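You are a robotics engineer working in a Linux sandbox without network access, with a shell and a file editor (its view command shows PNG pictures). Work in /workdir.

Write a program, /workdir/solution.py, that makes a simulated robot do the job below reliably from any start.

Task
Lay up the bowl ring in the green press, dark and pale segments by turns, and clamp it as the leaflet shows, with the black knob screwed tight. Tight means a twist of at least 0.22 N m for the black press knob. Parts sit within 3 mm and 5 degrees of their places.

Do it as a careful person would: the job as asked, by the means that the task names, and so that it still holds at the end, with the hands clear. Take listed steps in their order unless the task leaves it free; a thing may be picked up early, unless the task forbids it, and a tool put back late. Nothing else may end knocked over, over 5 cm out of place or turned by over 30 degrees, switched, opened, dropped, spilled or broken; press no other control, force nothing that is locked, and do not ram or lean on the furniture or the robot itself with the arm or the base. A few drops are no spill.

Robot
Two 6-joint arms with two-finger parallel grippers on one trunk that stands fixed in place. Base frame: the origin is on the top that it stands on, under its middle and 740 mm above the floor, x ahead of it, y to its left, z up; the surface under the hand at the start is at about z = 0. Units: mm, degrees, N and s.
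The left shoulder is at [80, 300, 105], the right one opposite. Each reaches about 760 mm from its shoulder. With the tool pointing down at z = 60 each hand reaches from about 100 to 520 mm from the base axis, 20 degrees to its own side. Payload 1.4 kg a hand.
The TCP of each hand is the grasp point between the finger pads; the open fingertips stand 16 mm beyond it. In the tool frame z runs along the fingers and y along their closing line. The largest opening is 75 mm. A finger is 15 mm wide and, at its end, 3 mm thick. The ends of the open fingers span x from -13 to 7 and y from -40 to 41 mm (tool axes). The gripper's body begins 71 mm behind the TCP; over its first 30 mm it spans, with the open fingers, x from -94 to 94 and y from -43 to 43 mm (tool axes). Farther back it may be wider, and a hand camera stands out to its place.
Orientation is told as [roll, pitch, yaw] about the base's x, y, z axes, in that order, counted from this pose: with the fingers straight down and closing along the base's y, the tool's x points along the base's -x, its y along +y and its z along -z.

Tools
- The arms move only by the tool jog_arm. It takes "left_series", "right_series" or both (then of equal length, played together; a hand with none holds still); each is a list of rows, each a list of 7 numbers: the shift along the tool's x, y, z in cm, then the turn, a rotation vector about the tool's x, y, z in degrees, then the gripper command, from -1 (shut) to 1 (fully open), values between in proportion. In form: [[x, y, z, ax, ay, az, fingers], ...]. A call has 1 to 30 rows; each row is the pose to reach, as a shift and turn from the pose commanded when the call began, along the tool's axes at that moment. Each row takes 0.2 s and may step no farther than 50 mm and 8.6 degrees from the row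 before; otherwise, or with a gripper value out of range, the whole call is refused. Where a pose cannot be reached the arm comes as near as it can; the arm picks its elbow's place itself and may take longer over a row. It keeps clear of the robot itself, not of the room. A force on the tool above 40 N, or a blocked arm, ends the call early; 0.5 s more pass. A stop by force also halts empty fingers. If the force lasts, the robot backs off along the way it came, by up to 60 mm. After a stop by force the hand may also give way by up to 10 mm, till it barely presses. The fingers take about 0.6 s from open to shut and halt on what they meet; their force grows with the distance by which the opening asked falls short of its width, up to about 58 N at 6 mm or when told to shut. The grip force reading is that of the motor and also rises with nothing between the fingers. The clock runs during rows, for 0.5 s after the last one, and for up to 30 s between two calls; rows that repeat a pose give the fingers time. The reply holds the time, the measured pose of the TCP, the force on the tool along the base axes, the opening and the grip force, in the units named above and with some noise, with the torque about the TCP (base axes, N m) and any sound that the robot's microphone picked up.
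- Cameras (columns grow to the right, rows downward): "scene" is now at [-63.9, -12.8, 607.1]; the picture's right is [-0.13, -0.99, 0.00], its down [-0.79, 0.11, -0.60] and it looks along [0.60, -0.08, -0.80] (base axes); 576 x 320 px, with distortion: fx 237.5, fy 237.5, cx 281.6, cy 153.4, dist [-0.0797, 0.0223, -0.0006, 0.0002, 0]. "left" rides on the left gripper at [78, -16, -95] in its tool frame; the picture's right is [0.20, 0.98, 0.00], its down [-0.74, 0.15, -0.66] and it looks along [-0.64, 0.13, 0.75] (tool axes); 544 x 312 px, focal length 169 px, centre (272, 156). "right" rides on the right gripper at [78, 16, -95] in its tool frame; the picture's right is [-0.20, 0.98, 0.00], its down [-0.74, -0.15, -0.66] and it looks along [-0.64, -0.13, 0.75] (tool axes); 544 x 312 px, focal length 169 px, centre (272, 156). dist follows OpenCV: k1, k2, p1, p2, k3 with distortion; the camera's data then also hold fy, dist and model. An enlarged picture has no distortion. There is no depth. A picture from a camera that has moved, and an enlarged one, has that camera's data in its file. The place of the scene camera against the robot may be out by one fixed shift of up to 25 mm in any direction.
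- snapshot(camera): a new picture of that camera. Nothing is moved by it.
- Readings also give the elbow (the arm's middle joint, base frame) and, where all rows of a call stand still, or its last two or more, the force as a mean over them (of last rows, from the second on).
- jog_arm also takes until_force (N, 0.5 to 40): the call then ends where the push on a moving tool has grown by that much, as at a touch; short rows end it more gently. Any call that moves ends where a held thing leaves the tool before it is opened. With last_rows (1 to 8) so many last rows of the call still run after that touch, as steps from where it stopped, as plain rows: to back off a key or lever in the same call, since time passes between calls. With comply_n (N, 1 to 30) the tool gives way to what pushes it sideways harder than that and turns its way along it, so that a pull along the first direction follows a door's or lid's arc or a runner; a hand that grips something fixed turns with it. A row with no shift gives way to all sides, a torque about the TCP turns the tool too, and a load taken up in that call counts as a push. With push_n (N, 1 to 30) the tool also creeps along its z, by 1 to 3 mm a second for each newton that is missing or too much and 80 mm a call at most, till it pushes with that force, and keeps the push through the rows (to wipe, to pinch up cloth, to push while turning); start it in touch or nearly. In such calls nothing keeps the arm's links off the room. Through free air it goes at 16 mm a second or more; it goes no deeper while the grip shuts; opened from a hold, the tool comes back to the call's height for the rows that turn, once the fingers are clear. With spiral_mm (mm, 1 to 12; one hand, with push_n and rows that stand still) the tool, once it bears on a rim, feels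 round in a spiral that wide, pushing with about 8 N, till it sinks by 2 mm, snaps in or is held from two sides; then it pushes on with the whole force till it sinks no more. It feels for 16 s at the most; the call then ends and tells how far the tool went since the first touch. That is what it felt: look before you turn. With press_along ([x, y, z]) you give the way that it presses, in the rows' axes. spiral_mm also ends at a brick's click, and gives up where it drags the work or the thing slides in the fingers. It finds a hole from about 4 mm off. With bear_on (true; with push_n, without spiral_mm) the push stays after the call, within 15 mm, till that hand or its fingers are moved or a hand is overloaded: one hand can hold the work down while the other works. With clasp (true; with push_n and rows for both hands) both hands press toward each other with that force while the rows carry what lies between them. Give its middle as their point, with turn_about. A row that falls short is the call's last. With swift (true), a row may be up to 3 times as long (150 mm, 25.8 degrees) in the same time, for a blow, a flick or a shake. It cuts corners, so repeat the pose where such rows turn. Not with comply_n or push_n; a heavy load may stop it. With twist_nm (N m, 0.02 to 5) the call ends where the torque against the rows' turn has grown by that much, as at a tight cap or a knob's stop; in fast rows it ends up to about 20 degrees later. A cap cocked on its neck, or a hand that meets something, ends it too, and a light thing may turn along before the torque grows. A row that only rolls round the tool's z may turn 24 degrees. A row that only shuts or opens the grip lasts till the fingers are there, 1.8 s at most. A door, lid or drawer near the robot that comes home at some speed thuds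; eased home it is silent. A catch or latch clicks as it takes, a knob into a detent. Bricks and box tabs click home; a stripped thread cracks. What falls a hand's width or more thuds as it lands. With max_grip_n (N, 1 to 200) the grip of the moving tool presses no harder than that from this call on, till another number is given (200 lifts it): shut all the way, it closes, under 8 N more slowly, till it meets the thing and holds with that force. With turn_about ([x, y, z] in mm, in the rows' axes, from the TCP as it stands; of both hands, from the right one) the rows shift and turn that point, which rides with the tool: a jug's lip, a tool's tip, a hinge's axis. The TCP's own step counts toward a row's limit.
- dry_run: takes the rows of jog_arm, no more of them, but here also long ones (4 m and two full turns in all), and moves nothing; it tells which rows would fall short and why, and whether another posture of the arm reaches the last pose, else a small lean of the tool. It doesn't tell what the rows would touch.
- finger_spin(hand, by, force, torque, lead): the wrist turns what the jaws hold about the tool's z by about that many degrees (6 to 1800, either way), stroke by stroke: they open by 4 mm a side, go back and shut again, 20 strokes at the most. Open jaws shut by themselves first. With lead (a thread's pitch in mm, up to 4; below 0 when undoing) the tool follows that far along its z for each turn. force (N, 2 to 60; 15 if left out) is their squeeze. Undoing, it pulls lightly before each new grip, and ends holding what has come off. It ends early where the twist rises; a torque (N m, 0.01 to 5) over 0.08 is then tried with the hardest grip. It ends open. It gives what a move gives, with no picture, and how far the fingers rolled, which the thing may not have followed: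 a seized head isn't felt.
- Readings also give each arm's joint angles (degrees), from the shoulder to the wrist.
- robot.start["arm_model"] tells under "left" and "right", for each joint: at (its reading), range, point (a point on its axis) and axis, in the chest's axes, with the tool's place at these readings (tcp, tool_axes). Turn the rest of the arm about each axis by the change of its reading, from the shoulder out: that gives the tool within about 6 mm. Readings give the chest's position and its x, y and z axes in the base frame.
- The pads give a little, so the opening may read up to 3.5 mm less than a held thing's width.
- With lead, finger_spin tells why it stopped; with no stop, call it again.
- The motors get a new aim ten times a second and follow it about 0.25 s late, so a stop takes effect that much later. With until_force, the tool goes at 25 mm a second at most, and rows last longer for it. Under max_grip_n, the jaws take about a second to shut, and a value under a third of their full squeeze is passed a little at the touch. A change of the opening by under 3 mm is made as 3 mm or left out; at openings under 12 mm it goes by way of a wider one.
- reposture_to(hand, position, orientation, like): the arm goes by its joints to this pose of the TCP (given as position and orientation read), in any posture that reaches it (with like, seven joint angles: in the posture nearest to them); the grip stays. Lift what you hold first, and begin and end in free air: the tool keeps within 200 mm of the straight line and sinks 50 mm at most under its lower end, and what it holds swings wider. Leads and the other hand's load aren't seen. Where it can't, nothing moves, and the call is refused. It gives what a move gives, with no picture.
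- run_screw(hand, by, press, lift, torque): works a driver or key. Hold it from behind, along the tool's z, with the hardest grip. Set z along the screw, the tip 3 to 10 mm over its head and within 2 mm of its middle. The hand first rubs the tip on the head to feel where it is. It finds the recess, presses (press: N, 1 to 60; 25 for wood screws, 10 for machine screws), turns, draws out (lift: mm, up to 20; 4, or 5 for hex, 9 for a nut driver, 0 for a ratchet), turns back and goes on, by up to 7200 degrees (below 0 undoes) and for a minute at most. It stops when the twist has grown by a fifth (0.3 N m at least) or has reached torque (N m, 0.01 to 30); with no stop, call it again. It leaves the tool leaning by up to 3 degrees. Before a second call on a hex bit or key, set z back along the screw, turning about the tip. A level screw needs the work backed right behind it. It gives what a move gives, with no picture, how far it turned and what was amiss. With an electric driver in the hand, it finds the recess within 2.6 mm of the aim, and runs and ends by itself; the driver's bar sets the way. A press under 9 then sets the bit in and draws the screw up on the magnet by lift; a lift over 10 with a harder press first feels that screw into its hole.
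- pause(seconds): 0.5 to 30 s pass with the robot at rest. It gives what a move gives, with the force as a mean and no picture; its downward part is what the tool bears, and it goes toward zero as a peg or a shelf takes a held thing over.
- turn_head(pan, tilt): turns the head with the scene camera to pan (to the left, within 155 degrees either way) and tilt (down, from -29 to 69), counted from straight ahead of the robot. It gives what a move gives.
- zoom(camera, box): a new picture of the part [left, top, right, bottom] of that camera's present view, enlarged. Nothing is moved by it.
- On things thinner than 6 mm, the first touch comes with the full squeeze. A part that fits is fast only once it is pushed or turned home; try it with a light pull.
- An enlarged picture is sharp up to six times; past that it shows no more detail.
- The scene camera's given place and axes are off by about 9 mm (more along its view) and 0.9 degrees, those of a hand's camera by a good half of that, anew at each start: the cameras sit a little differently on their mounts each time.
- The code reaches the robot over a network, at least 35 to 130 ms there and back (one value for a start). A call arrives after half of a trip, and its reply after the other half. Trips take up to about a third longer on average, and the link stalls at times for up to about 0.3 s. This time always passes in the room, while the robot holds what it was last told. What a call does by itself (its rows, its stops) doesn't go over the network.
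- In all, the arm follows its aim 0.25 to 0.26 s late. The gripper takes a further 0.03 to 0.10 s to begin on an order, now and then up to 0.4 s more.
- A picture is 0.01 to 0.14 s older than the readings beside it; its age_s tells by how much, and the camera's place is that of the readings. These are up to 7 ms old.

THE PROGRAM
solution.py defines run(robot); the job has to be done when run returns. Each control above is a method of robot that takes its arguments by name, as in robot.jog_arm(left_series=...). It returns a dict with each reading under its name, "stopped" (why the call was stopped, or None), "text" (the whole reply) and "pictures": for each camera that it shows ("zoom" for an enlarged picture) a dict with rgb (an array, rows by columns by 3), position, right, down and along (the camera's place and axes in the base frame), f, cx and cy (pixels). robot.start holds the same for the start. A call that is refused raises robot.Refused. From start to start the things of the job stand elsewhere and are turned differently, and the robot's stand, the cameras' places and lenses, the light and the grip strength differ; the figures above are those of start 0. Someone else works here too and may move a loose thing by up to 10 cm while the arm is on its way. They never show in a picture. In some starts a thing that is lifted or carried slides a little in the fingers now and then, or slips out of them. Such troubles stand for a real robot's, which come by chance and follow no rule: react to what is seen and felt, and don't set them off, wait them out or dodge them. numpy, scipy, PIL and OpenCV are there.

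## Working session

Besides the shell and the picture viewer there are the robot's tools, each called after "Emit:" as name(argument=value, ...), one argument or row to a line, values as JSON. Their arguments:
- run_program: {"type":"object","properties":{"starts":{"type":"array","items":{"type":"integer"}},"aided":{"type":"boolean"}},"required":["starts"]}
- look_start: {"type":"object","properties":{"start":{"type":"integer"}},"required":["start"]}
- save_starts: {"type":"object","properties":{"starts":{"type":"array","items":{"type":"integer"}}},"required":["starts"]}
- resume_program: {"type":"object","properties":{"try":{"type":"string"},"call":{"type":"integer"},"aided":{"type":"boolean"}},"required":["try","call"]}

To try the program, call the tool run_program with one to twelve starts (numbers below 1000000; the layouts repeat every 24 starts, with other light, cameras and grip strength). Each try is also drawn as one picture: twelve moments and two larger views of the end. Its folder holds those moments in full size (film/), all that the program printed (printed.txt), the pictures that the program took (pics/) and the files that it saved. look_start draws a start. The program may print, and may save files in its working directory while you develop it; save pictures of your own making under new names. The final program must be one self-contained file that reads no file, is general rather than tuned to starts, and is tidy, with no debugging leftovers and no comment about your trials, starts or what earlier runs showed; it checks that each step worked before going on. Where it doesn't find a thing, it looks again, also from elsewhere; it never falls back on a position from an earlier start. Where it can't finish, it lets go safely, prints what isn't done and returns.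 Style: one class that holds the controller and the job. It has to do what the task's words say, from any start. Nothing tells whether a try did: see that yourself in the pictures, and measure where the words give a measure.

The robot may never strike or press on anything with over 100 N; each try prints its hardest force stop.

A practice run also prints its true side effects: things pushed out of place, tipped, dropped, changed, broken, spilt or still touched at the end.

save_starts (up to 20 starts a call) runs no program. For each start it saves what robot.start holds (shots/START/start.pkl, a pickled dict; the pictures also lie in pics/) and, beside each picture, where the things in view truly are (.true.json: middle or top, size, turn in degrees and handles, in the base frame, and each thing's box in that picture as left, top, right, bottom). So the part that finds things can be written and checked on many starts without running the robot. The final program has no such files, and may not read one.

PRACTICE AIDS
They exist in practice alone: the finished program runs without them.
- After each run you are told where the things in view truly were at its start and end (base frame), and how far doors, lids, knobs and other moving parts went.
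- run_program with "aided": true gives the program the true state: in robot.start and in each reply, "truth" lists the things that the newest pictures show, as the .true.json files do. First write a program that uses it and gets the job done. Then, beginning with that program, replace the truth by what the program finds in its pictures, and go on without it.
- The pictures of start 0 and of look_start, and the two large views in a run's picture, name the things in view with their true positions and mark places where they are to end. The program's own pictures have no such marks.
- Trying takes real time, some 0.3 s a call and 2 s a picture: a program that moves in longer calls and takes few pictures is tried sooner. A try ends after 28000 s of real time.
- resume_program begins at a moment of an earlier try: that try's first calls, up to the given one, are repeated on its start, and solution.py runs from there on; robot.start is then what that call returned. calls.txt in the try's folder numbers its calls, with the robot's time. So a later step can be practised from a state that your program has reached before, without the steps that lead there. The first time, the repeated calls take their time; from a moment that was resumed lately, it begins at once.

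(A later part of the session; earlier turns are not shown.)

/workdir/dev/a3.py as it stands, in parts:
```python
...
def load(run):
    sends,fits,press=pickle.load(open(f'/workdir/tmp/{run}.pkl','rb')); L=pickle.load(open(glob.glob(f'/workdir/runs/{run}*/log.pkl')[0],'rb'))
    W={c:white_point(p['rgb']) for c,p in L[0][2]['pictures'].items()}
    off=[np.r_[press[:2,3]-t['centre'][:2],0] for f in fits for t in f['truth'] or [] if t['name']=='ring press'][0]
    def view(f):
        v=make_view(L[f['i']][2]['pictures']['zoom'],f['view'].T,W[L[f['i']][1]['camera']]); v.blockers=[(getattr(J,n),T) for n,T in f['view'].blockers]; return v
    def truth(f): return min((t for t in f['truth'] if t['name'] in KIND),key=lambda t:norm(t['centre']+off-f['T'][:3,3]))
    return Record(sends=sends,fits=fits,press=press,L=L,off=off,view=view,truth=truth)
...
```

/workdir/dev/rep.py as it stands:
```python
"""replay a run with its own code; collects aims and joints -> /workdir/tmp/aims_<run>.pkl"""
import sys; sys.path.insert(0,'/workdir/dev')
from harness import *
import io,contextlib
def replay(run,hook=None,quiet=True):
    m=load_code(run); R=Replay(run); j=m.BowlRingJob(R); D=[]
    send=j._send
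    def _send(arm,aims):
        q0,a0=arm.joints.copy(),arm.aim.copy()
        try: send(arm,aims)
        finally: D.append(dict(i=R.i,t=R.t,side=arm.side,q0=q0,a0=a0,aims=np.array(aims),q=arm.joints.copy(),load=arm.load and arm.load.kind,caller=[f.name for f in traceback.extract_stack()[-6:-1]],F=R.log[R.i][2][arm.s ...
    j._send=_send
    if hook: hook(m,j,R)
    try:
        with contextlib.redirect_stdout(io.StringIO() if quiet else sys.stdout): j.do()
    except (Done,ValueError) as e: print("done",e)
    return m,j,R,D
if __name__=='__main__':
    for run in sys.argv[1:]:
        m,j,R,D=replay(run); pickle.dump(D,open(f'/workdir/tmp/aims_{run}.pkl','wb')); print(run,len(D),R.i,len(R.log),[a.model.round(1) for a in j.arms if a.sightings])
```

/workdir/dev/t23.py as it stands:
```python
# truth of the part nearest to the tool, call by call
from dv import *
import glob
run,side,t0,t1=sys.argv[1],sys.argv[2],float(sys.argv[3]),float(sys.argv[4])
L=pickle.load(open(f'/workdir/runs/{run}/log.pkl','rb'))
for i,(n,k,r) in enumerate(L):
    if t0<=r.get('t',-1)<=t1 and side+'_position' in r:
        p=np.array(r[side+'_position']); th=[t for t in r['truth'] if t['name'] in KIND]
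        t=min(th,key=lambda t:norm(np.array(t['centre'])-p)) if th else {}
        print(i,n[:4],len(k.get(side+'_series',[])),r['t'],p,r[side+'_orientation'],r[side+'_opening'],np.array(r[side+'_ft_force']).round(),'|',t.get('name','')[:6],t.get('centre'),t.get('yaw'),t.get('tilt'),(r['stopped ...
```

```bash
cd /workdir/dev && OMP_NUM_THREADS=1 python t23.py 027_start30 left 598 610 | cut -c1-200; python - <<'E'
import pickle,numpy as np
L=pickle.load(open('/workdir/runs/027_start30/log.pkl','rb'))
for i,(n,k,r) in enumerate(L):
    if 598<=r.get('t',-1)<=607 and n.startswith('jog'):
        print(i,r['t'],r['left_joint angles'],np.round(k['left_series'][-3:],2).tolist())
E
```

```text
464 jog_ 3 598.8 [316.7 -26.5  36.6] [2.1, 1.8, -150.3] 57.5 [ 2. -2.  1.] | black  [316.0, -19.0, 25.0] -150.0 0 
465 jog_ 4 600.7 [316.9 -27.1  36.4] [2.2, 1.8, -150.3] 38.6 [ 2. -0.  0.] | black  [317.0, -21.0, 25.0] -151.0 1 
466 jog_ 4 602.1 [318.  -27.5  61.6] [2.1, 1.9, -150.3] 38.6 [ 1.  0. -2.] | black  [317.0, -22.0, 50.0] -151.0 1 
467 jog_ 12 605.1 [423.2 128.5 133.8] [0.6, 2.2, -134.4] 38.6 [-4.  3. -3.] | black  [420.0, 129.0, 125.0] -135.0 1 
470 jog_ 2 607.4 [419.2 128.6 120.4] [0.5, 1.7, -135.0] 38.6 [-3.  2. -2.] | black  [416.0, 129.0, 112.0] -135.0 2 stopped in row 2 (left hand): the force on the tool passed i
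471 repo 0 608.2 [419.3 128.4 120.5] [0.6, 1.7, -135.0] 38.6 [-0.  1. -0.] | black  [416.0, 129.0, 112.0] -135.0 2 
472 jog_ 3 609.4 [419.3 128.4 120.5] [0.6, 1.7, -135.0] 38.6 [-1. -1.  0.] | black  [416.0, 129.0, 112.0] -135.0 2 
464 598.8 [58.6, 31.1, 0.0, 85.5, 61.3, 91.8, -91.8] [[0.04, 0.18, -0.06, -0.47, 0.44, 0.06, 0.54], [0.54, -1.08, 1.43, 4.16, 2.24, 0.23, 0.54], [0.04, 0.18, -0.06, -0.47, 0.44, 0.06, 0.54]]
465 600.7 [58.6, 31.1, 0.0, 85.5, 61.1, 91.8, -91.8] [[0.07, -0.07, 0.2, 0.41, 0.29, 0.02, -1.0], [0.07, -0.07, 0.2, 0.41, 0.29, 0.02, -1.0], [0.07, -0.07, 0.2, 0.41, 0.29, 0.02, -1.0]]
466 602.1 [58.6, 30.4, 0.0, 80.7, 66.7, 91.8, -91.8] [[0.09, 0.47, -3.03, -1.99, 0.06, -0.05, -1.0], [0.12, 0.46, -3.78, -1.99, 0.06, -0.05, -1.0], [0.13, 0.43, -4.37, -1.75, 0.05, -0.04, -1.0]]
467 605.1 [32.3, 25.6, 0.0, 71.5, 81.8, 92.0, -102.2] [[17.33, -8.16, -5.64, 3.93, 0.65, -15.33, -1.0], [17.33, -8.16, -5.64, 3.93, 0.65, -15.33, -1.0], [17.33, -8.16, -5.64, 3.93, 0.65, -15.33, -1.0]]
```

```bash
cd /workdir && grep -n -B3 -A8 "collar is not where" runs/027_start34/out.txt runs/025_start10/out.txt -h | cut -c1-150 | head -60; cat dev/t40.py; cat runs/027_start34/calls.txt | wc -l
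```

```text
112-    aimed [0. 0.] [ 0.3 -0.   4.2] [ 0.  -0.6  4.5]
113-    leaned [ 0.2  0.1 -4.8]
114-    lowered [ 0.1 -0.8  0.2  0.  -0.2  0.1]
115:Starting this step afresh: the brass collar is not where it was.
116:Starting this step afresh: the brass collar is not where it was.
117:Starting this step afresh: the brass collar is not where it was.
118:Starting this step afresh: the brass collar is not where it was.
119:Starting this step afresh: the brass collar is not where it was.
120-collar left [640. 101.  14.] transfer 21.1 23 545.6
121-  take collar 10 [ 1.  -0.7  1.2 -0.1 -0.1  0. ]
122-  load collar 0.83 53 [ 0.1 -0.4 -0.   3.4 -5.9  1.2]
123-  down [ 1.7 -2.1  1.9 -0.3 -0.5 -0. ] 40
124-collar left [467. 261.  20.] direct 0.5 7 580.0
125-  take collar 26 [-0.3  0.1 -0.6 -0.4  0.7  0.3]
126-  load collar 0.89 110 [-0.4  0.6  1.1  1.1 -0.2 -0.1]
127-  press True [ 0.8 -0.3  0.9  0.   0.4 -0. ]
--
108-    aimed [0. 0.] [-0.3  0.3  3.8] [0.5 0.  4.1]
109-    leaned [ 0.5 -0.1 -6. ]
110-    lowered [-0.6 -0.3 -0.4  0.   0.3 -0.3]
111:Starting this step afresh: the brass collar is not where it was.
112:Starting this step afresh: the brass collar is not where it was.
113:Starting this step afresh: the brass collar is not where it was.
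114-collar left [631. 129.  13.] transfer 22.4 22 457.1
115-  take collar 10 [ 0.6 -0.4  1.   0.2 -0.2 -0.2]
116-  load collar 0.87 42 [-1.2 -0.4 -0.7 -0.1 -0.3  0.1]
117-  down [-1.3 -1.6  0.4 -0.5 -0.2  0. ] 42
118-collar left [475. 276.  20.] direct 0.5 7 483.7
119-  take collar 26 [-0.3 -0.8  0.6  0.2 -0.1 -0.2]
120-  load collar 0.87 116 [ 0.6 -0.5  1.  -0.5  0.4  0.1]
121-  press True [ 1.2  0.7  1.3 -0.4  0.4  0. ]
# sheet of the zoom pictures between two calls
from dv import *
run,a,b=sys.argv[1],int(sys.argv[2]),int(sys.argv[3])
L=pickle.load(open(f'/workdir/runs/{run}/log.pkl','rb')); ims=[]
for i,(n,k,r) in enumerate(L):
    if a<=i<=b and n=='zoom':
        im=r['pictures']['zoom']['rgb'].copy(); im=cv2.resize(im,(544,312)); cv2.putText(im,f"{i} {k['camera']} t={r.get('t')}",(3,14),0,.5,(255,255,0),1); ims.append(im)
sheet(ims,int(sys.argv[4]) if len(sys.argv)>4 else 3)
683
```

```bash
cd /workdir/dev && python - <<'E'
import pickle
L=pickle.load(open('/workdir/runs/027_start34/log.pkl','rb'))
t=0
for i,(n,k,r) in enumerate(L):
    t=r.get('t',t)
    if n=='zoom' and 430<t<550: print(i,t,end='; ')
E
ls /workdir/runs/027_start34/state_collar*
```

```text
312 433.6; 314 437.2; 320 446.9; 321 446.9; 328 455.7; 329 455.7; 334 462.0; 335 462.0; 344 475.4; 346 480.0; 348 488.8; 350 494.0; 352 502.2; 354 507.0; 356 512.9; 358 521.1; 360 526.3; 362 535.0; 364 540.2; 366 545.6; /workdir/runs/027_start34/state_collar_342.pkl
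/workdir/runs/027_start34/state_collar_346.pkl
/workdir/runs/027_start34/state_collar_350.pkl
/workdir/runs/027_start34/state_collar_354.pkl
/workdir/runs/027_start34/state_collar_360.pkl
/workdir/runs/027_start34/state_collar_364.pkl
/workdir/runs/027_start34/state_collar_381.pkl
```

```bash
cd /workdir/dev && OMP_NUM_THREADS=1 python t40.py 027_start34 343 367 3
```

```text
(no output)
```

View /workdir/tmp/m.png

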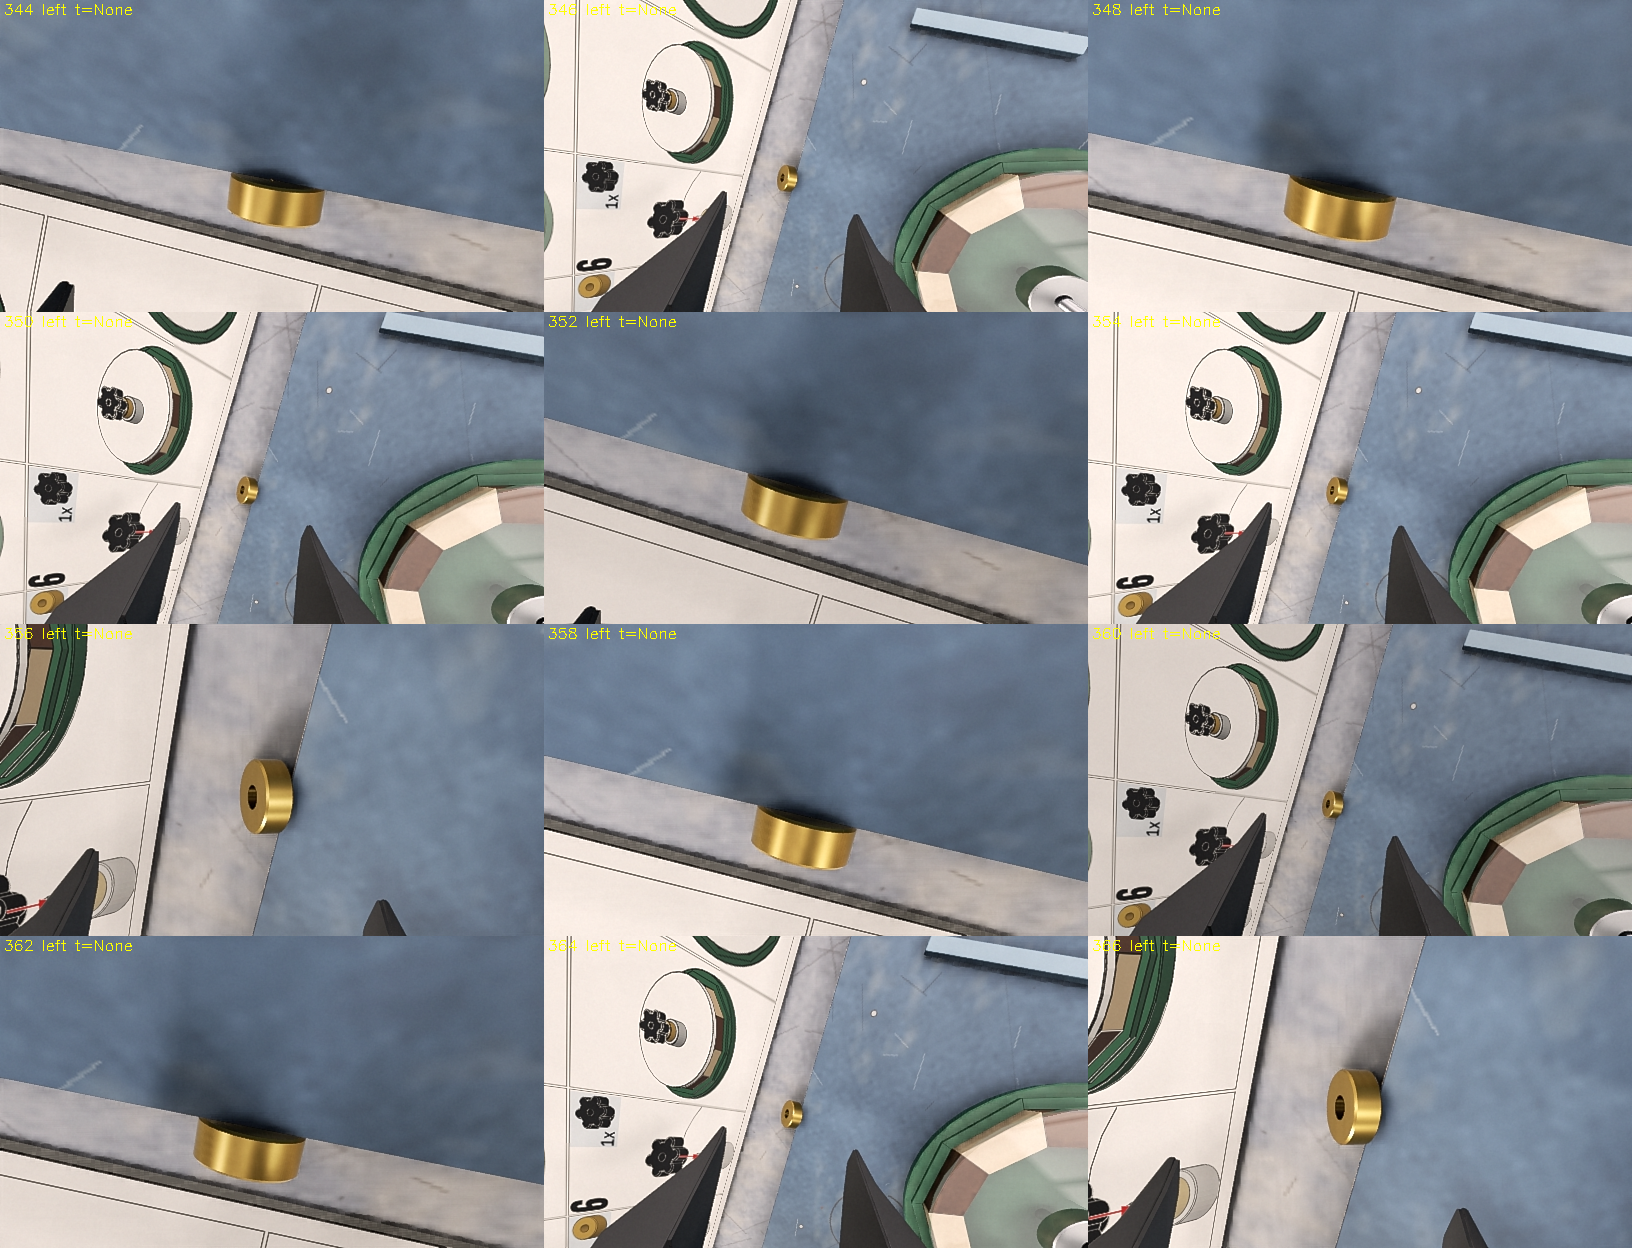

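```bash
cd /workdir/dev && cat t41.py; cat dv.py | head -50
```

```text
from dv import *
run,kind=sys.argv[1],sys.argv[2]; calls=list(map(int,sys.argv[3:]))
V=pickle.load(open(f'/workdir/tmp/views_{run}.pkl','rb')); ims=[]
for d in V:
    if d['i'] in calls:
        v=saved_view(d); v.blockers+=[(BOARD,d['board']@shift(-Z))]
        j=BowlRingJob.__new__(BowlRingJob); j.board=d['board']; j.press=d['press']
        print(d['i'],d['middle'],d['size'],[(k,T[:3,3].round(),T[:3,2].round(2),round(m,2),s) for k,T,m,s in d['old'] if k==kind],[(k,round(m,2)) for k,T,m in d['new']],[ (t['centre'],t.get('tilt')) for t in d['truth'] if KIND.get(t['name'])==kind], 'slant',tilt(unit(v.T[:3,3]-d['middle'])))
        for k,T,m,s in d['old']:
            if k==kind:
                f=refit(v,k,T); print('  refit',f.merit,f.support,f.overlap,f.T[:3,3],f.T[:3,2]); ims.append(crop(v,SOLIDS[k],f.T,300,f"{d['i']} refit {f.merit:.2f}"))
        for spot in j._spots(v,kind,d['middle'],d['size']):
            f=best_pose(v,kind,spot); print('  spot',spot,f.merit,f.support,f.overlap,f.T[:3,3],f.T[:3,2]); ims.append(crop(v,SOLIDS[kind],f.T,300,f"{d['i']} {f.merit:.2f}"))
        ims.append(cv2.resize(np.dstack([(colour_map(v,kind)*255).astype(np.uint8)]*3),(400,230)))
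sheet(ims,4)
"""dev drawing + dataset helpers"""
import sys,pickle,time; sys.path.insert(0,'/workdir/dev')
import numpy as np, cv2
import job as J
from job import *
np.set_printoptions(precision=2,suppress=True,linewidth=200)
def rgb_of(v): return v.rgb.astype(np.uint8)
def draw(v,solid,T,img=None,sc=1,col=(255,0,255)):
    if img is None: img=cv2.resize(rgb_of(v),None,fx=sc,fy=sc,interpolation=cv2.INTER_CUBIC)
    idx,_=visible_edges(v,solid,T)
    for x in (project(v,moved(T,solid.points[idx]))+.5)*sc-.5: cv2.circle(img,(int(round(x[0]*16)),int(round(x[1]*16))),10,col,-1,cv2.LINE_AA,4)
    return img
def crop(v,solid,T,size=200,text=''):
    c=project(v,T[None,:3,3])[0]; r=solid.radius*1.35*v.f/norm(T[:3,3]-v.T[:3,3]); k=size/2/r
    img=cv2.warpAffine(rgb_of(v),np.array([[k,0,size/2-k*c[0]],[0,k,size/2-k*c[1]]]),(size,size),flags=cv2.INTER_CUBIC)
    idx,_=visible_edges(v,solid,T)
    for x in (project(v,moved(T,solid.points[idx]))-c)*k+size/2: cv2.circle(img,(int(round(x[0]*16)),int(round(x[1]*16))),9,(255,0,255),-1,cv2.LINE_AA,4)
    cv2.putText(img,text,(2,11),0,.38,(0,0,0),3); cv2.putText(img,text,(2,11),0,.38,(255,255,0),1); return img
def sheet(ims,cols,fn='/workdir/tmp/m.png'):
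    h=max(i.shape[0] for i in ims); w=max(i.shape[1] for i in ims)
    ims=[cv2.copyMakeBorder(i,0,h-i.shape[0],0,w-i.shape[1],0) for i in ims]; ims=list(ims)+[ims[0]*0]*(-len(ims)%cols)
    cv2.imwrite(fn,np.vstack([np.hstack(ims[i:i+cols]) for i in range(0,len(ims),cols)])[...,::-1])
KIND={'walnut segment':'dark','maple segment':'pale','clear press plate':'plate','brass collar':'collar','black press knob':'knob'}
def data007(starts=(2,8,10,22,9,12,13,16)):
    for s in starts:
        L=pickle.load(open(f'/workdir/runs/007_start{s}/log.pkl','rb')); W={c:white_point(p['rgb']) for c,p in L[0][2]['pictures'].items()}; op={}
        for nm,k,r,t in L:
            for h in('left','right'):
                if h+'_opening' in r: op[h]=r[h+'_opening']
            if nm=='zoom':
                p=r['pictures']['zoom']; v=make_view(p,camera_pose(p),W[k['camera']]); v.cam=k['camera']; v.s=s; v.tag=t; v.truth=r.get('truth'); v.free=np.ones(v.size[::-1],np.uint8)
                if v.cam!='scene':
                    import kin
                    Xc=inv(kin.Tread(L[0][2],v.cam))@camera_pose(L[0][2]['pictures'][v.cam]); v.tool=v.T@inv(Xc)
                    v.blockers=[(FINGER,v.tool@f) for f in finger_poses(op[v.cam])]
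                    v.free=1-cv2.dilate(silhouette(v,v.blockers),np.ones((31,31),np.uint8))
                yield v
def saved_view(d):
    v=make_view(d['pic'],d['T'],d['white'][d['cam']]); v.free=d['free'].copy(); v.blockers=[(FINGER,T) for T in d['fingers']]; return v
```

```bash
cd /workdir/dev && cat t16.py; OMP_NUM_THREADS=1 python t16.py 027_start34 2>&1 | tail -3; OMP_NUM_THREADS=1 python t41.py 027_start34 collar 344 348 352 358 362 | cut -c1-260
```

```text
# keep all hand views used by _search with their outcome
from rep import *
from dv import crop,sheet,cv2
import copy
for run in sys.argv[1:]:
    V=[]
    def hook(m,j,R):
        s0=j._search
        def search(view,middle,size,kinds,close):
            old=list(j.loose); free=view.free.copy(); bl=list(view.blockers); s0(view,middle,size,kinds,close)
            if close:
                new=[(p.kind,p.T,p.merit) for p in j.loose if not any(p is o for o in old)]
                V.append(dict(i=R.i,t=R.t,T=view.T,cam=R.log[R.i][1]['camera'],pic=R.log[R.i][2]['pictures']['zoom'],white=j.white,free=free,fingers=[b[1] for b in bl],middle=middle,size=size,kinds=list(kinds),new=new,old=[(p.kind,p.T,p.merit,p.seen) for p in old],placed=[(p.kind,p.T) for p in j.placed],press=j.press,board=j.board,truth=R.truth))
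        j._search=search
    m,j,R,D=replay(run,hook); pickle.dump(V,open(f'/workdir/tmp/views_{run}.pkl','wb'))
344 [634.4  101.8   19.05] (np.float64(87.22723263507106), np.float64(87.22723263507106)) [('collar', array([634., 102.,  19.]), array([ 0.67, -0.05,  0.74]), np.float64(1.71), False)] [] [([628.0, 123.0, 13.0], 47)] slant 56.82914474935215
  refit 1.4256912360151919 0.6599701271696605 0.8110429581351902 [643.05 101.84  11.82] [0.7  0.   0.72]
  spot [634.11 103.83  20.  ] 1.3612611447500536 0.5971855176433103 0.8355999597339286 [644.56 101.29  10.99] [0.69 0.   0.72]
348 [641.24 103.9   12.68] (np.float64(87.22723263507106), np.float64(87.22723263507106)) [('collar', array([641., 104.,  13.]), array([ 0.73, -0.02,  0.68]), np.float64(1.79), True)] [] [([628.0, 123.0, 13.0], 47)] slant 56.646113156371236
  refit 1.255827639073665 0.527774224489369 0.8138873531964075 [653.48 102.26   6.37] [0.69 0.03 0.73]
  spot [634.91 100.65  20.  ] 1.2486297819900918 0.5266808656039729 0.8056352238641814 [653.04 100.21   6.58] [ 0.7  -0.04  0.72]
352 [641.68 103.77  12.29] (np.float64(87.22723263507106), np.float64(87.22723263507106)) [('collar', array([642., 104.,  12.]), array([ 0.73, -0.02,  0.69]), np.float64(1.83), True)] [] [([628.0, 123.0, 13.0], 47)] slant 56.151736644708606
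  refit 1.312845080743838 0.573215329656033 0.8109502174157076 [655.05 100.3    4.59] [0.68 0.02 0.73]
  spot [633.14 101.53  20.  ] 1.392693795203691 0.6181346667812362 0.8415981834115487 [643.74 100.42  11.5 ] [ 0.68 -0.03  0.73]
358 [639.92 101.21  13.04] (np.float64(87.22723263507106), np.float64(87.22723263507106)) [('collar', array([640., 101.,  13.]), array([ 0.73, -0.01,  0.68]), np.float64(1.8), True)] [] [([628.0, 123.0, 13.0], 47)] slant 55.25318847213556
  refit 1.3300005954974758 0.5859301490368916 0.811844859642167 [650.08 102.07   8.25] [0.7  0.03 0.71]
  spot [634.99 100.63  20.  ] 1.213658373959662 0.45067774511013176 0.8968247218807012 [647.96 101.13  10.22] [ 0.66 -0.03  0.75]
362 [641.94 104.08  11.52] (np.float64(87.22723263507106), np.float64(87.22723263507106)) [('collar', array([642., 104.,  12.]), array([ 0.72, -0.03,  0.69]), np.float64(1.82), True)] [] [([628.0, 123.0, 13.0], 47)] slant 56.67317353685936
  refit 1.2032406413912846 0.49574015793580983 0.7982549086781884 [653.88 102.34   6.28] [0.68 0.05 0.73]
  spot [634.67 100.18  20.  ] 1.328828442149614 0.5704229608032565 0.8389694187219723 [655.84 100.35   5.53] [ 0.66 -0.04  0.75]
```

View /workdir/tmp/m.png

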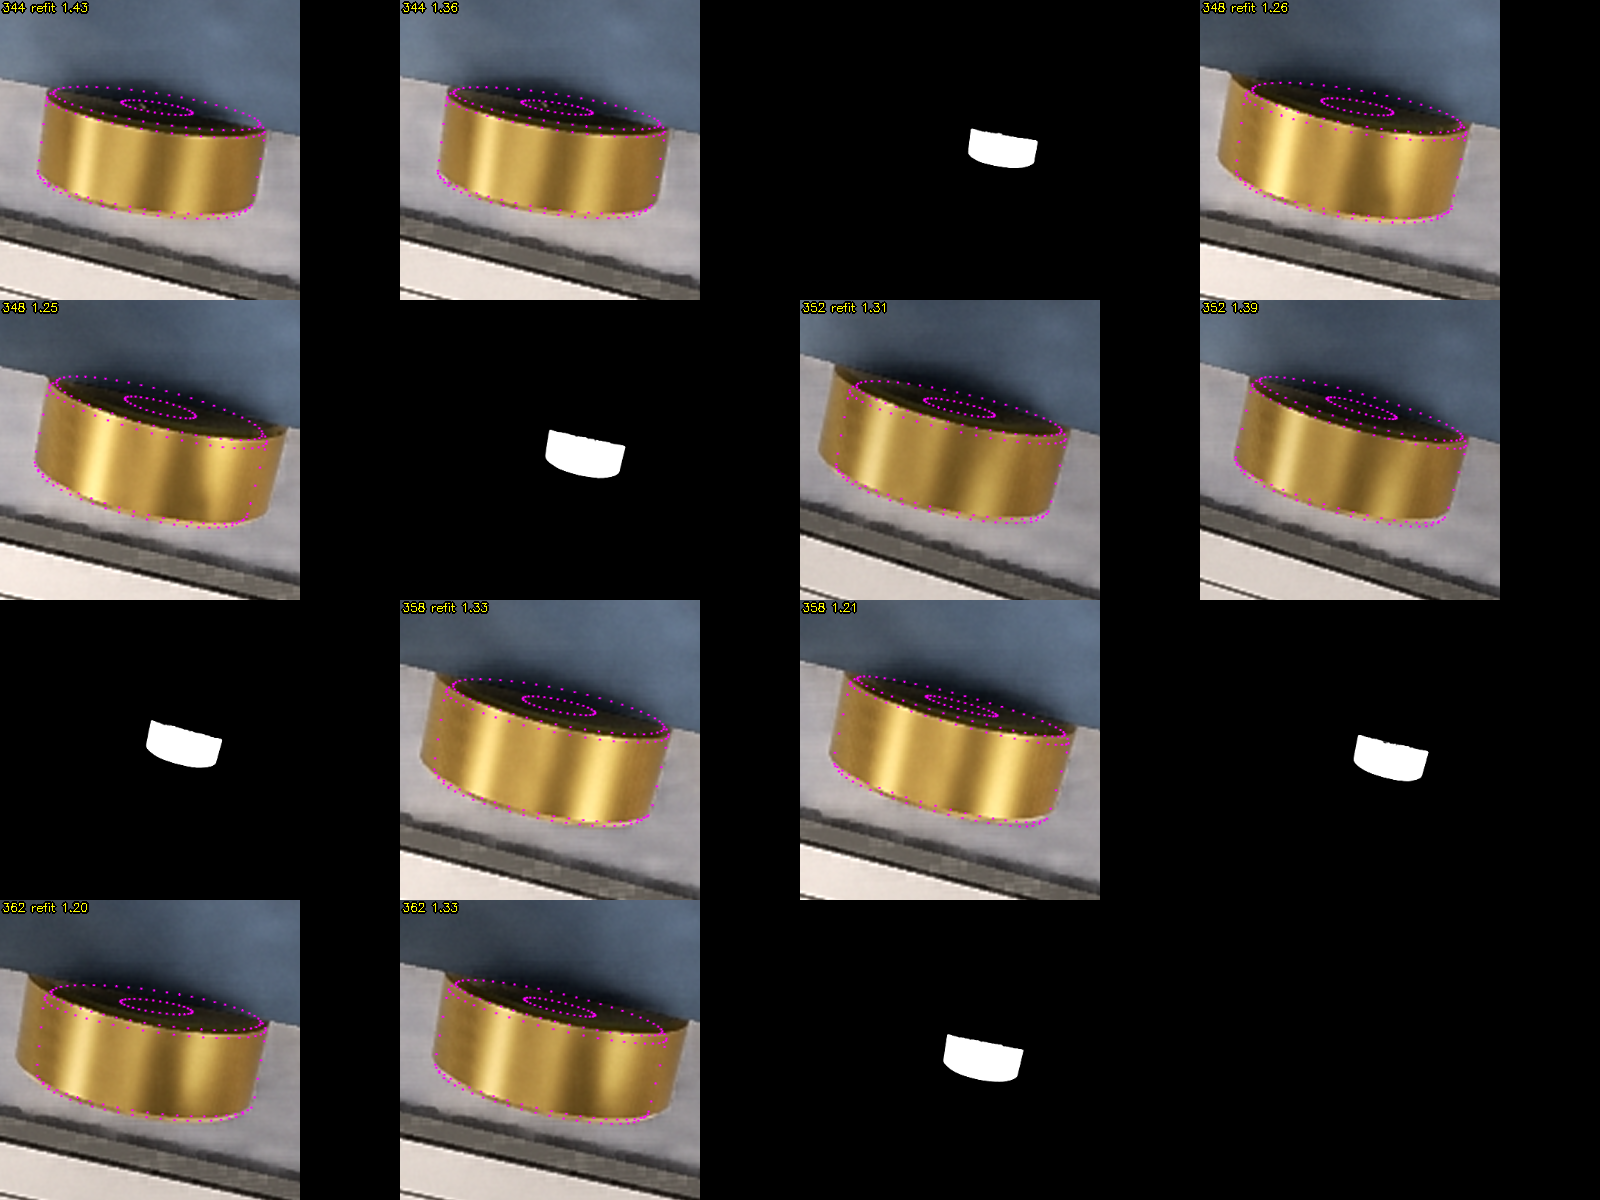

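```bash
cd /workdir && python - <<'E'
import glob,re,numpy as np
rows=[]
for f in sorted(glob.glob('runs/02[3-7]_start*/out.txt')):
    s=[l.split() for l in open(f) if l.startswith('    stroke')]
    if s:
        t=np.array([[float(x[1]),float(x[2]),float(x[-2])] for x in s])
        free=t[t[:,0]<0.85*t[-1,0]]
        rows.append((f.split('/')[1][:3]+'_'+f.split('start')[1].split('/')[0],len(t),int(t[-1,0]),float(t[-1,1]),float(free[:,1].max()),float(t[:,2].min()),float(t[:,2].max())))
a=np.array([r[1:] for r in rows]); print(len(rows)); print('min',a.min(0)); print('max',a.max(0)); print(np.sort(a[:,3])[-6:],np.sort(a[:,1]))
E
grep -B3 "held thing left" runs/0*/out.txt | grep -E "txt-(dark|pale|plate|collar|knob)|left the tool" | cut -c1-120
```

```text
23
min [1.100e+01 2.174e+03 5.900e-01 8.000e-02 3.800e+01 3.850e+01]
max [3.800e+01 2.228e+03 1.340e+00 1.400e-01 3.880e+01 3.920e+01]
[0.11 0.12 0.12 0.12 0.12 0.14] [2174. 2177. 2177. 2189. 2193. 2197. 2198. 2199. 2200. 2200. 2200. 2200.
 2201. 2201. 2202. 2202. 2203. 2203. 2204. 2209. 2210. 2222. 2228.]
runs/019_start10/out.txt-dark left [236. 307.  12.] transfer 10.3 25 251.5
runs/019_start10/out.txt:Starting this step afresh: the left arm stopped in row 4 (left hand): the held thing left the t
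runs/019_start10/out.txt-dark left [234. 306.  12.] transfer 10.3 25 274.6
runs/019_start10/out.txt:Starting this step afresh: the left arm stopped in row 4 (left hand): the held thing left the t
runs/019_start10/out.txt-dark left [221. 318.  12.] transfer 10.2 32 349.5
runs/019_start10/out.txt:Starting this step afresh: the left arm stopped in row 1 (left hand): the held thing left the t
runs/019_start13/out.txt-dark right [253. -79.  15.] transfer 11.6 39 230.0
runs/019_start13/out.txt:Starting this step afresh: the right arm stopped in row 4 (right hand): the held thing left the
runs/019_start13/out.txt-dark right [253. -72.  14.] transfer 11.1 35 322.9
runs/019_start13/out.txt:Starting this step afresh: the right arm stopped in row 4 (right hand): the held thing left the
runs/019_start13/out.txt-dark right [252. -66.  13.] transfer 11.8 32 356.9
runs/019_start13/out.txt:Starting this step afresh: the right arm stopped in row 4 (right hand): the held thing left the
runs/019_start13/out.txt-dark right [252. -64.  13.] transfer 12.8 39 594.5
runs/019_start13/out.txt:Starting this step afresh: the right arm stopped in row 4 (right hand): the held thing left the
runs/019_start13/out.txt-dark right [258. -74.  14.] transfer 10.7 32 735.6
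runs/019_start13/out.txt:Starting this step afresh: the right arm stopped in row 4 (right hand): the held thing left the
runs/019_start13/out.txt-dark right [257. -66.  13.] transfer 10.6 32 770.2
runs/019_start13/out.txt:Starting this step afresh: the right arm stopped in row 4 (right hand): the held thing left the
runs/019_start13/out.txt-dark right [258. -60.  14.] transfer 10.7 35 804.1
runs/019_start13/out.txt:Starting this step afresh: the right arm stopped in row 4 (right hand): the held thing left the
runs/019_start13/out.txt-dark right [257. -51.  13.] transfer 10.7 35 838.1
runs/019_start13/out.txt:Starting this step afresh: the right arm stopped in row 4 (right hand): the held thing left the
runs/019_start13/out.txt-dark right [257. -44.  14.] transfer 10.7 32 873.2
runs/019_start13/out.txt:Starting this step afresh: the right arm stopped in row 4 (right hand): the held thing left the
runs/019_start13/out.txt-dark right [258. -41.  14.] transfer 10.7 32 908.9
runs/019_start13/out.txt:Starting this step afresh: the right arm stopped in row 4 (right hand): the held thing left the
runs/019_start13/out.txt-dark right [257. -33.  14.] transfer 10.8 32 947.3
runs/019_start13/out.txt:Starting this step afresh: the right arm stopped in row 4 (right hand): the held thing left the
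runs/019_start13/out.txt-dark right [258. -26.  14.] transfer 10.7 32 1007.9
runs/019_start13/out.txt:Starting this step afresh: the right arm stopped in row 4 (right hand): the held thing left the
runs/019_start13/out.txt-dark right [258. -22.  15.] transfer 10.8 32 1054.6
runs/019_start13/out.txt:Starting this step afresh: the right arm stopped in row 4 (right hand): the held thing left the
runs/019_start13/out.txt-dark right [258. -13.  15.] transfer 10.8 32 1089.2
runs/019_start13/out.txt:Starting this step afresh: the right arm stopped in row 4 (right hand): the held thing left the
runs/019_start13/out.txt-dark right [256.  -6.  14.] transfer 10.7 32 1122.8
runs/019_start13/out.txt:Starting this step afresh: the right arm stopped in row 4 (right hand): the held thing left the
runs/019_start13/out.txt-dark right [257.   4.  16.] transfer 10.9 32 1157.0
runs/019_start13/out.txt:Starting this step afresh: the right arm stopped in row 4 (right hand): the held thing left the
runs/019_start17/out.txt-pale left [366. 510.  11.] transfer 10.0 28 314.2
runs/019_start17/out.txt:Starting this step afresh: the left arm stopped in row 4 (left hand): the held thing left the t
runs/019_start17/out.txt-pale left [366. 507.  11.] transfer 10.1 32 339.4
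runs/019_start17/out.txt:Starting this step afresh: the left arm stopped in row 4 (left hand): the held thing left the t
runs/019_start17/out.txt-pale left [363. 504.  10.] transfer 10.0 32 405.3
runs/019_start17/out.txt:Starting this step afresh: the left arm stopped in row 4 (left hand): the held thing left the t
runs/019_start17/out.txt-pale left [360. 502.  11.] transfer 10.3 39 448.4
runs/019_start17/out.txt:Starting this step afresh: the left arm stopped in row 4 (left hand): the held thing left the t
runs/019_start8/out.txt-pale left [186. -88.  14.] transfer 10.6 21 846.0
runs/019_start8/out.txt:Starting this step afresh: the left arm stopped in row 4 (left hand): the held thing left the to
runs/021_start17/out.txt-pale left [433. 530.   9.] transfer 12.8 11 364.1
runs/021_start17/out.txt:Starting this step afresh: the left arm stopped in row 2 (left hand): the held thing left the t
runs/022_start18/out.txt-plate left [521. -53.  34.] direct 4.0 35 435.8
runs/022_start18/out.txt:Starting this step afresh: the left arm stopped in row 6 (left hand): the held thing left the t
runs/023_start2/out.txt-collar left [624.  34.  15.] transfer 26.5 40 483.3
runs/023_start2/out.txt:Starting this step afresh: a move stopped in row 4 (left hand): the held thing left the tool; th
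runs/023_start3/out.txt-plate right [ 490. -423.   32.] direct 0.4 4 417.1
runs/023_start3/out.txt:Starting this step afresh: a move stopped in row 5 (right hand): the held thing left the tool; t
runs/027_start37/out.txt-plate right [ 500. -414.   34.] direct 0.2 4 473.6
runs/027_start37/out.txt:Starting this step afresh: a move stopped in row 6 (right hand): the held thing left the tool; 
```

```bash
cd /workdir/dev && OMP_NUM_THREADS=1 python t23.py 027_start37 right 474 492 | cut -c1-170; OMP_NUM_THREADS=1 python t23.py 023_start3 right 420 434 | cut -c1-170;  OMP_NUM_THREADS=1 python t23.py 025_start3 right 420 434 | cut -c1-170 | head -0; grep -A2 "^plate" ../runs/02[57]_start*/out.txt | grep "load plate" | sed 's/.*start//' | cut -c1-90
```

```text
344 jog_ 3 475.0 [ 511.6 -419.2   72.8] [0.5, 4.0, 95.1] 51.9 [ 8. -1.  2.] | clear  [510.0, -420.0, 33.0] -90.0 0 
345 jog_ 4 476.4 [ 512.3 -419.4   48.1] [0.3, 4.3, 95.5] 51.9 [ 7. -0.  2.] | clear  [510.0, -420.0, 33.0] -90.0 0 
346 jog_ 4 477.8 [ 512.4 -419.1   47.2] [0.3, 4.3, 95.5] 33.1 [-3.  1.  0.] | clear  [512.0, -420.0, 33.0] -90.0 0 
347 jog_ 4 479.2 [ 515.3 -419.6   81.4] [-0.4, 4.6, 95.5] 33.1 [-4.  1. -3.] | clear  [515.0, -420.0, 67.0] -90.0 1 
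348 jog_ 13 481.5 [ 477.2 -296.6  158.9] [-5.7, 5.6, 111.7] 0.0 [ 1. -0. -0.] | maple  [472.0, -257.0, 39.0] -125.0 0 stopped in row 6 (right hand): the held thing left t
349 repo 0 482.3 [ 477.2 -296.9  158.8] [-5.7, 5.6, 111.6] 0.0 [1. 1. 0.] | maple  [472.0, -257.0, 39.0] -125.0 0 
350 jog_ 3 483.4 [ 477.5 -297.1  159.4] [-5.8, 5.7, 111.6] 0.0 [-3. -0. -3.] | maple  [472.0, -257.0, 39.0] -125.0 0 
351 jog_ 1 484.2 [ 477.4 -296.6  159.1] [-5.7, 5.6, 111.7] 0.0 [-0. -0. -1.] | maple  [472.0, -257.0, 39.0] -125.0 0 
352 jog_ 3 485.4 [ 477.4 -296.4  159.1] [-5.7, 5.6, 111.7] 19.9 [-0. -0. -1.] | maple  [472.0, -257.0, 39.0] -125.0 0 
353 jog_ 3 486.5 [ 473.3 -296.8  188. ] [-7.1, 6.0, 111.6] 19.9 [ 0. -1. -1.] | walnut [440.0, -281.0, 39.0] -161.0 0 
308 jog_ 3 420.8 [ 507.3 -416.4   72.1] [-1.1, 3.4, -129.6] 52.1 [ 3. -1.  1.] | clear  [510.0, -420.0, 33.0] -90.0 0 
309 jog_ 4 422.1 [ 509.9 -417.6   46.1] [-1.0, 3.5, -129.6] 52.1 [-0.  0.  1.] | clear  [510.0, -420.0, 33.0] -90.0 0 
310 jog_ 4 423.5 [ 510.1 -417.6   46.7] [-0.9, 3.6, -129.6] 33.2 [1. 0. 1.] | clear  [510.0, -420.0, 33.0] -90.0 0 
311 jog_ 4 424.9 [ 512.4 -418.6   77.9] [-0.5, 3.8, -129.6] 33.2 [-4.  1. -4.] | clear  [513.0, -421.0, 63.0] -90.0 0 
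312 jog_ 13 427.0 [ 484.5 -312.3  151.7] [5.0, 5.6, -115.0] 0.0 [ 1.  0. -1.] | walnut [440.0, -281.0, 39.0] -162.0 0 stopped in row 5 (right hand): the held thing left t
313 repo 0 427.7 [ 484.5 -312.8  151.7] [5.0, 5.6, -115.0] 0.0 [1. 0. 0.] | walnut [440.0, -281.0, 39.0] -162.0 0 
314 jog_ 3 428.9 [ 484.8 -312.2  152.2] [5.0, 5.8, -115.0] 0.0 [-2.  1. -2.] | walnut [440.0, -281.0, 39.0] -162.0 0 
315 jog_ 1 429.7 [ 484.8 -312.   151.9] [5.0, 5.7, -115.0] 0.0 [-2. -1. -1.] | walnut [440.0, -281.0, 39.0] -162.0 0 
316 jog_ 3 430.8 [ 484.8 -312.   151.9] [5.0, 5.7, -115.0] 20.1 [-0. -0.  1.] | walnut [440.0, -281.0, 39.0] -162.0 0 
317 jog_ 3 432.0 [ 484.1 -312.   179.8] [6.3, 6.1, -114.8] 20.1 [-0.  0. -3.] | walnut [440.0, -281.0, 39.0] -162.0 0 
10/out.txt-  load plate 0.54 306 [-0.4 -0.5 -1.   0.2 -0.2 -0.7]
14/out.txt-  load plate 0.56 306 [-0.7  0.8 -0.1  0.3 -0.2  0.4]
15/out.txt-  load plate 0.6 296 [ 1.9 -0.5  0.3 -0.5  0.4  0.8]
16/out.txt-  load plate 0.62 300 [-0.3 -1.  -1.5  0.9  0.8  0. ]
19/out.txt-  load plate 0.69 258 [ 0.4 -0.1 -1.1 -0.5 -0.   0.5]
2/out.txt-  load plate 0.56 297 [ 0.4 -0.6 -0.1 -0.1  0.4 -0.7]
20/out.txt-  load plate 0.72 269 [-0.7 -0.1 -1.  -0.3  0.2 -0. ]
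3/out.txt-  load plate 0.7 225 [ 0.2  0.5 -0.9 -0.5  0.2  0.2]
26/out.txt-  load plate 0.55 294 [ 1.2  0.5  2.7 -0.5 -0.5  0.6]
29/out.txt-  load plate 0.62 304 [-0.5 -0.4 -0.8  0.1  0.1 -0. ]
30/out.txt-  load plate 0.58 297 [ 5.7 -0.3  3.4  0.   0.7 -0.3]
32/out.txt-  load plate 0.61 304 [-0.8  0.5  0.   0.3  0.5 -0.1]
34/out.txt-  load plate 0.61 295 [-0.5  0.8 -0.9  0.5  0.1  0.5]
35/out.txt-  load plate 0.72 268 [-0.9 -0.1 -0.2 -0.6 -0.   0.2]
37/out.txt-  load plate 0.71 239 [ 2.3 -0.5 -0.7  0.3  0.3  0. ]
41/out.txt-  load plate 0.64 301 [ 0.3 -0.3 -0.6 -0.1  0.2 -0.3]
42/out.txt-  load plate 0.57 293 [-0.6 -0.3 -0.9 -0.1  0.4  0.3]
46/out.txt-  load plate 0.61 302 [-0.7 -0.3 -0.9 -0.3  0.   0.3]
```

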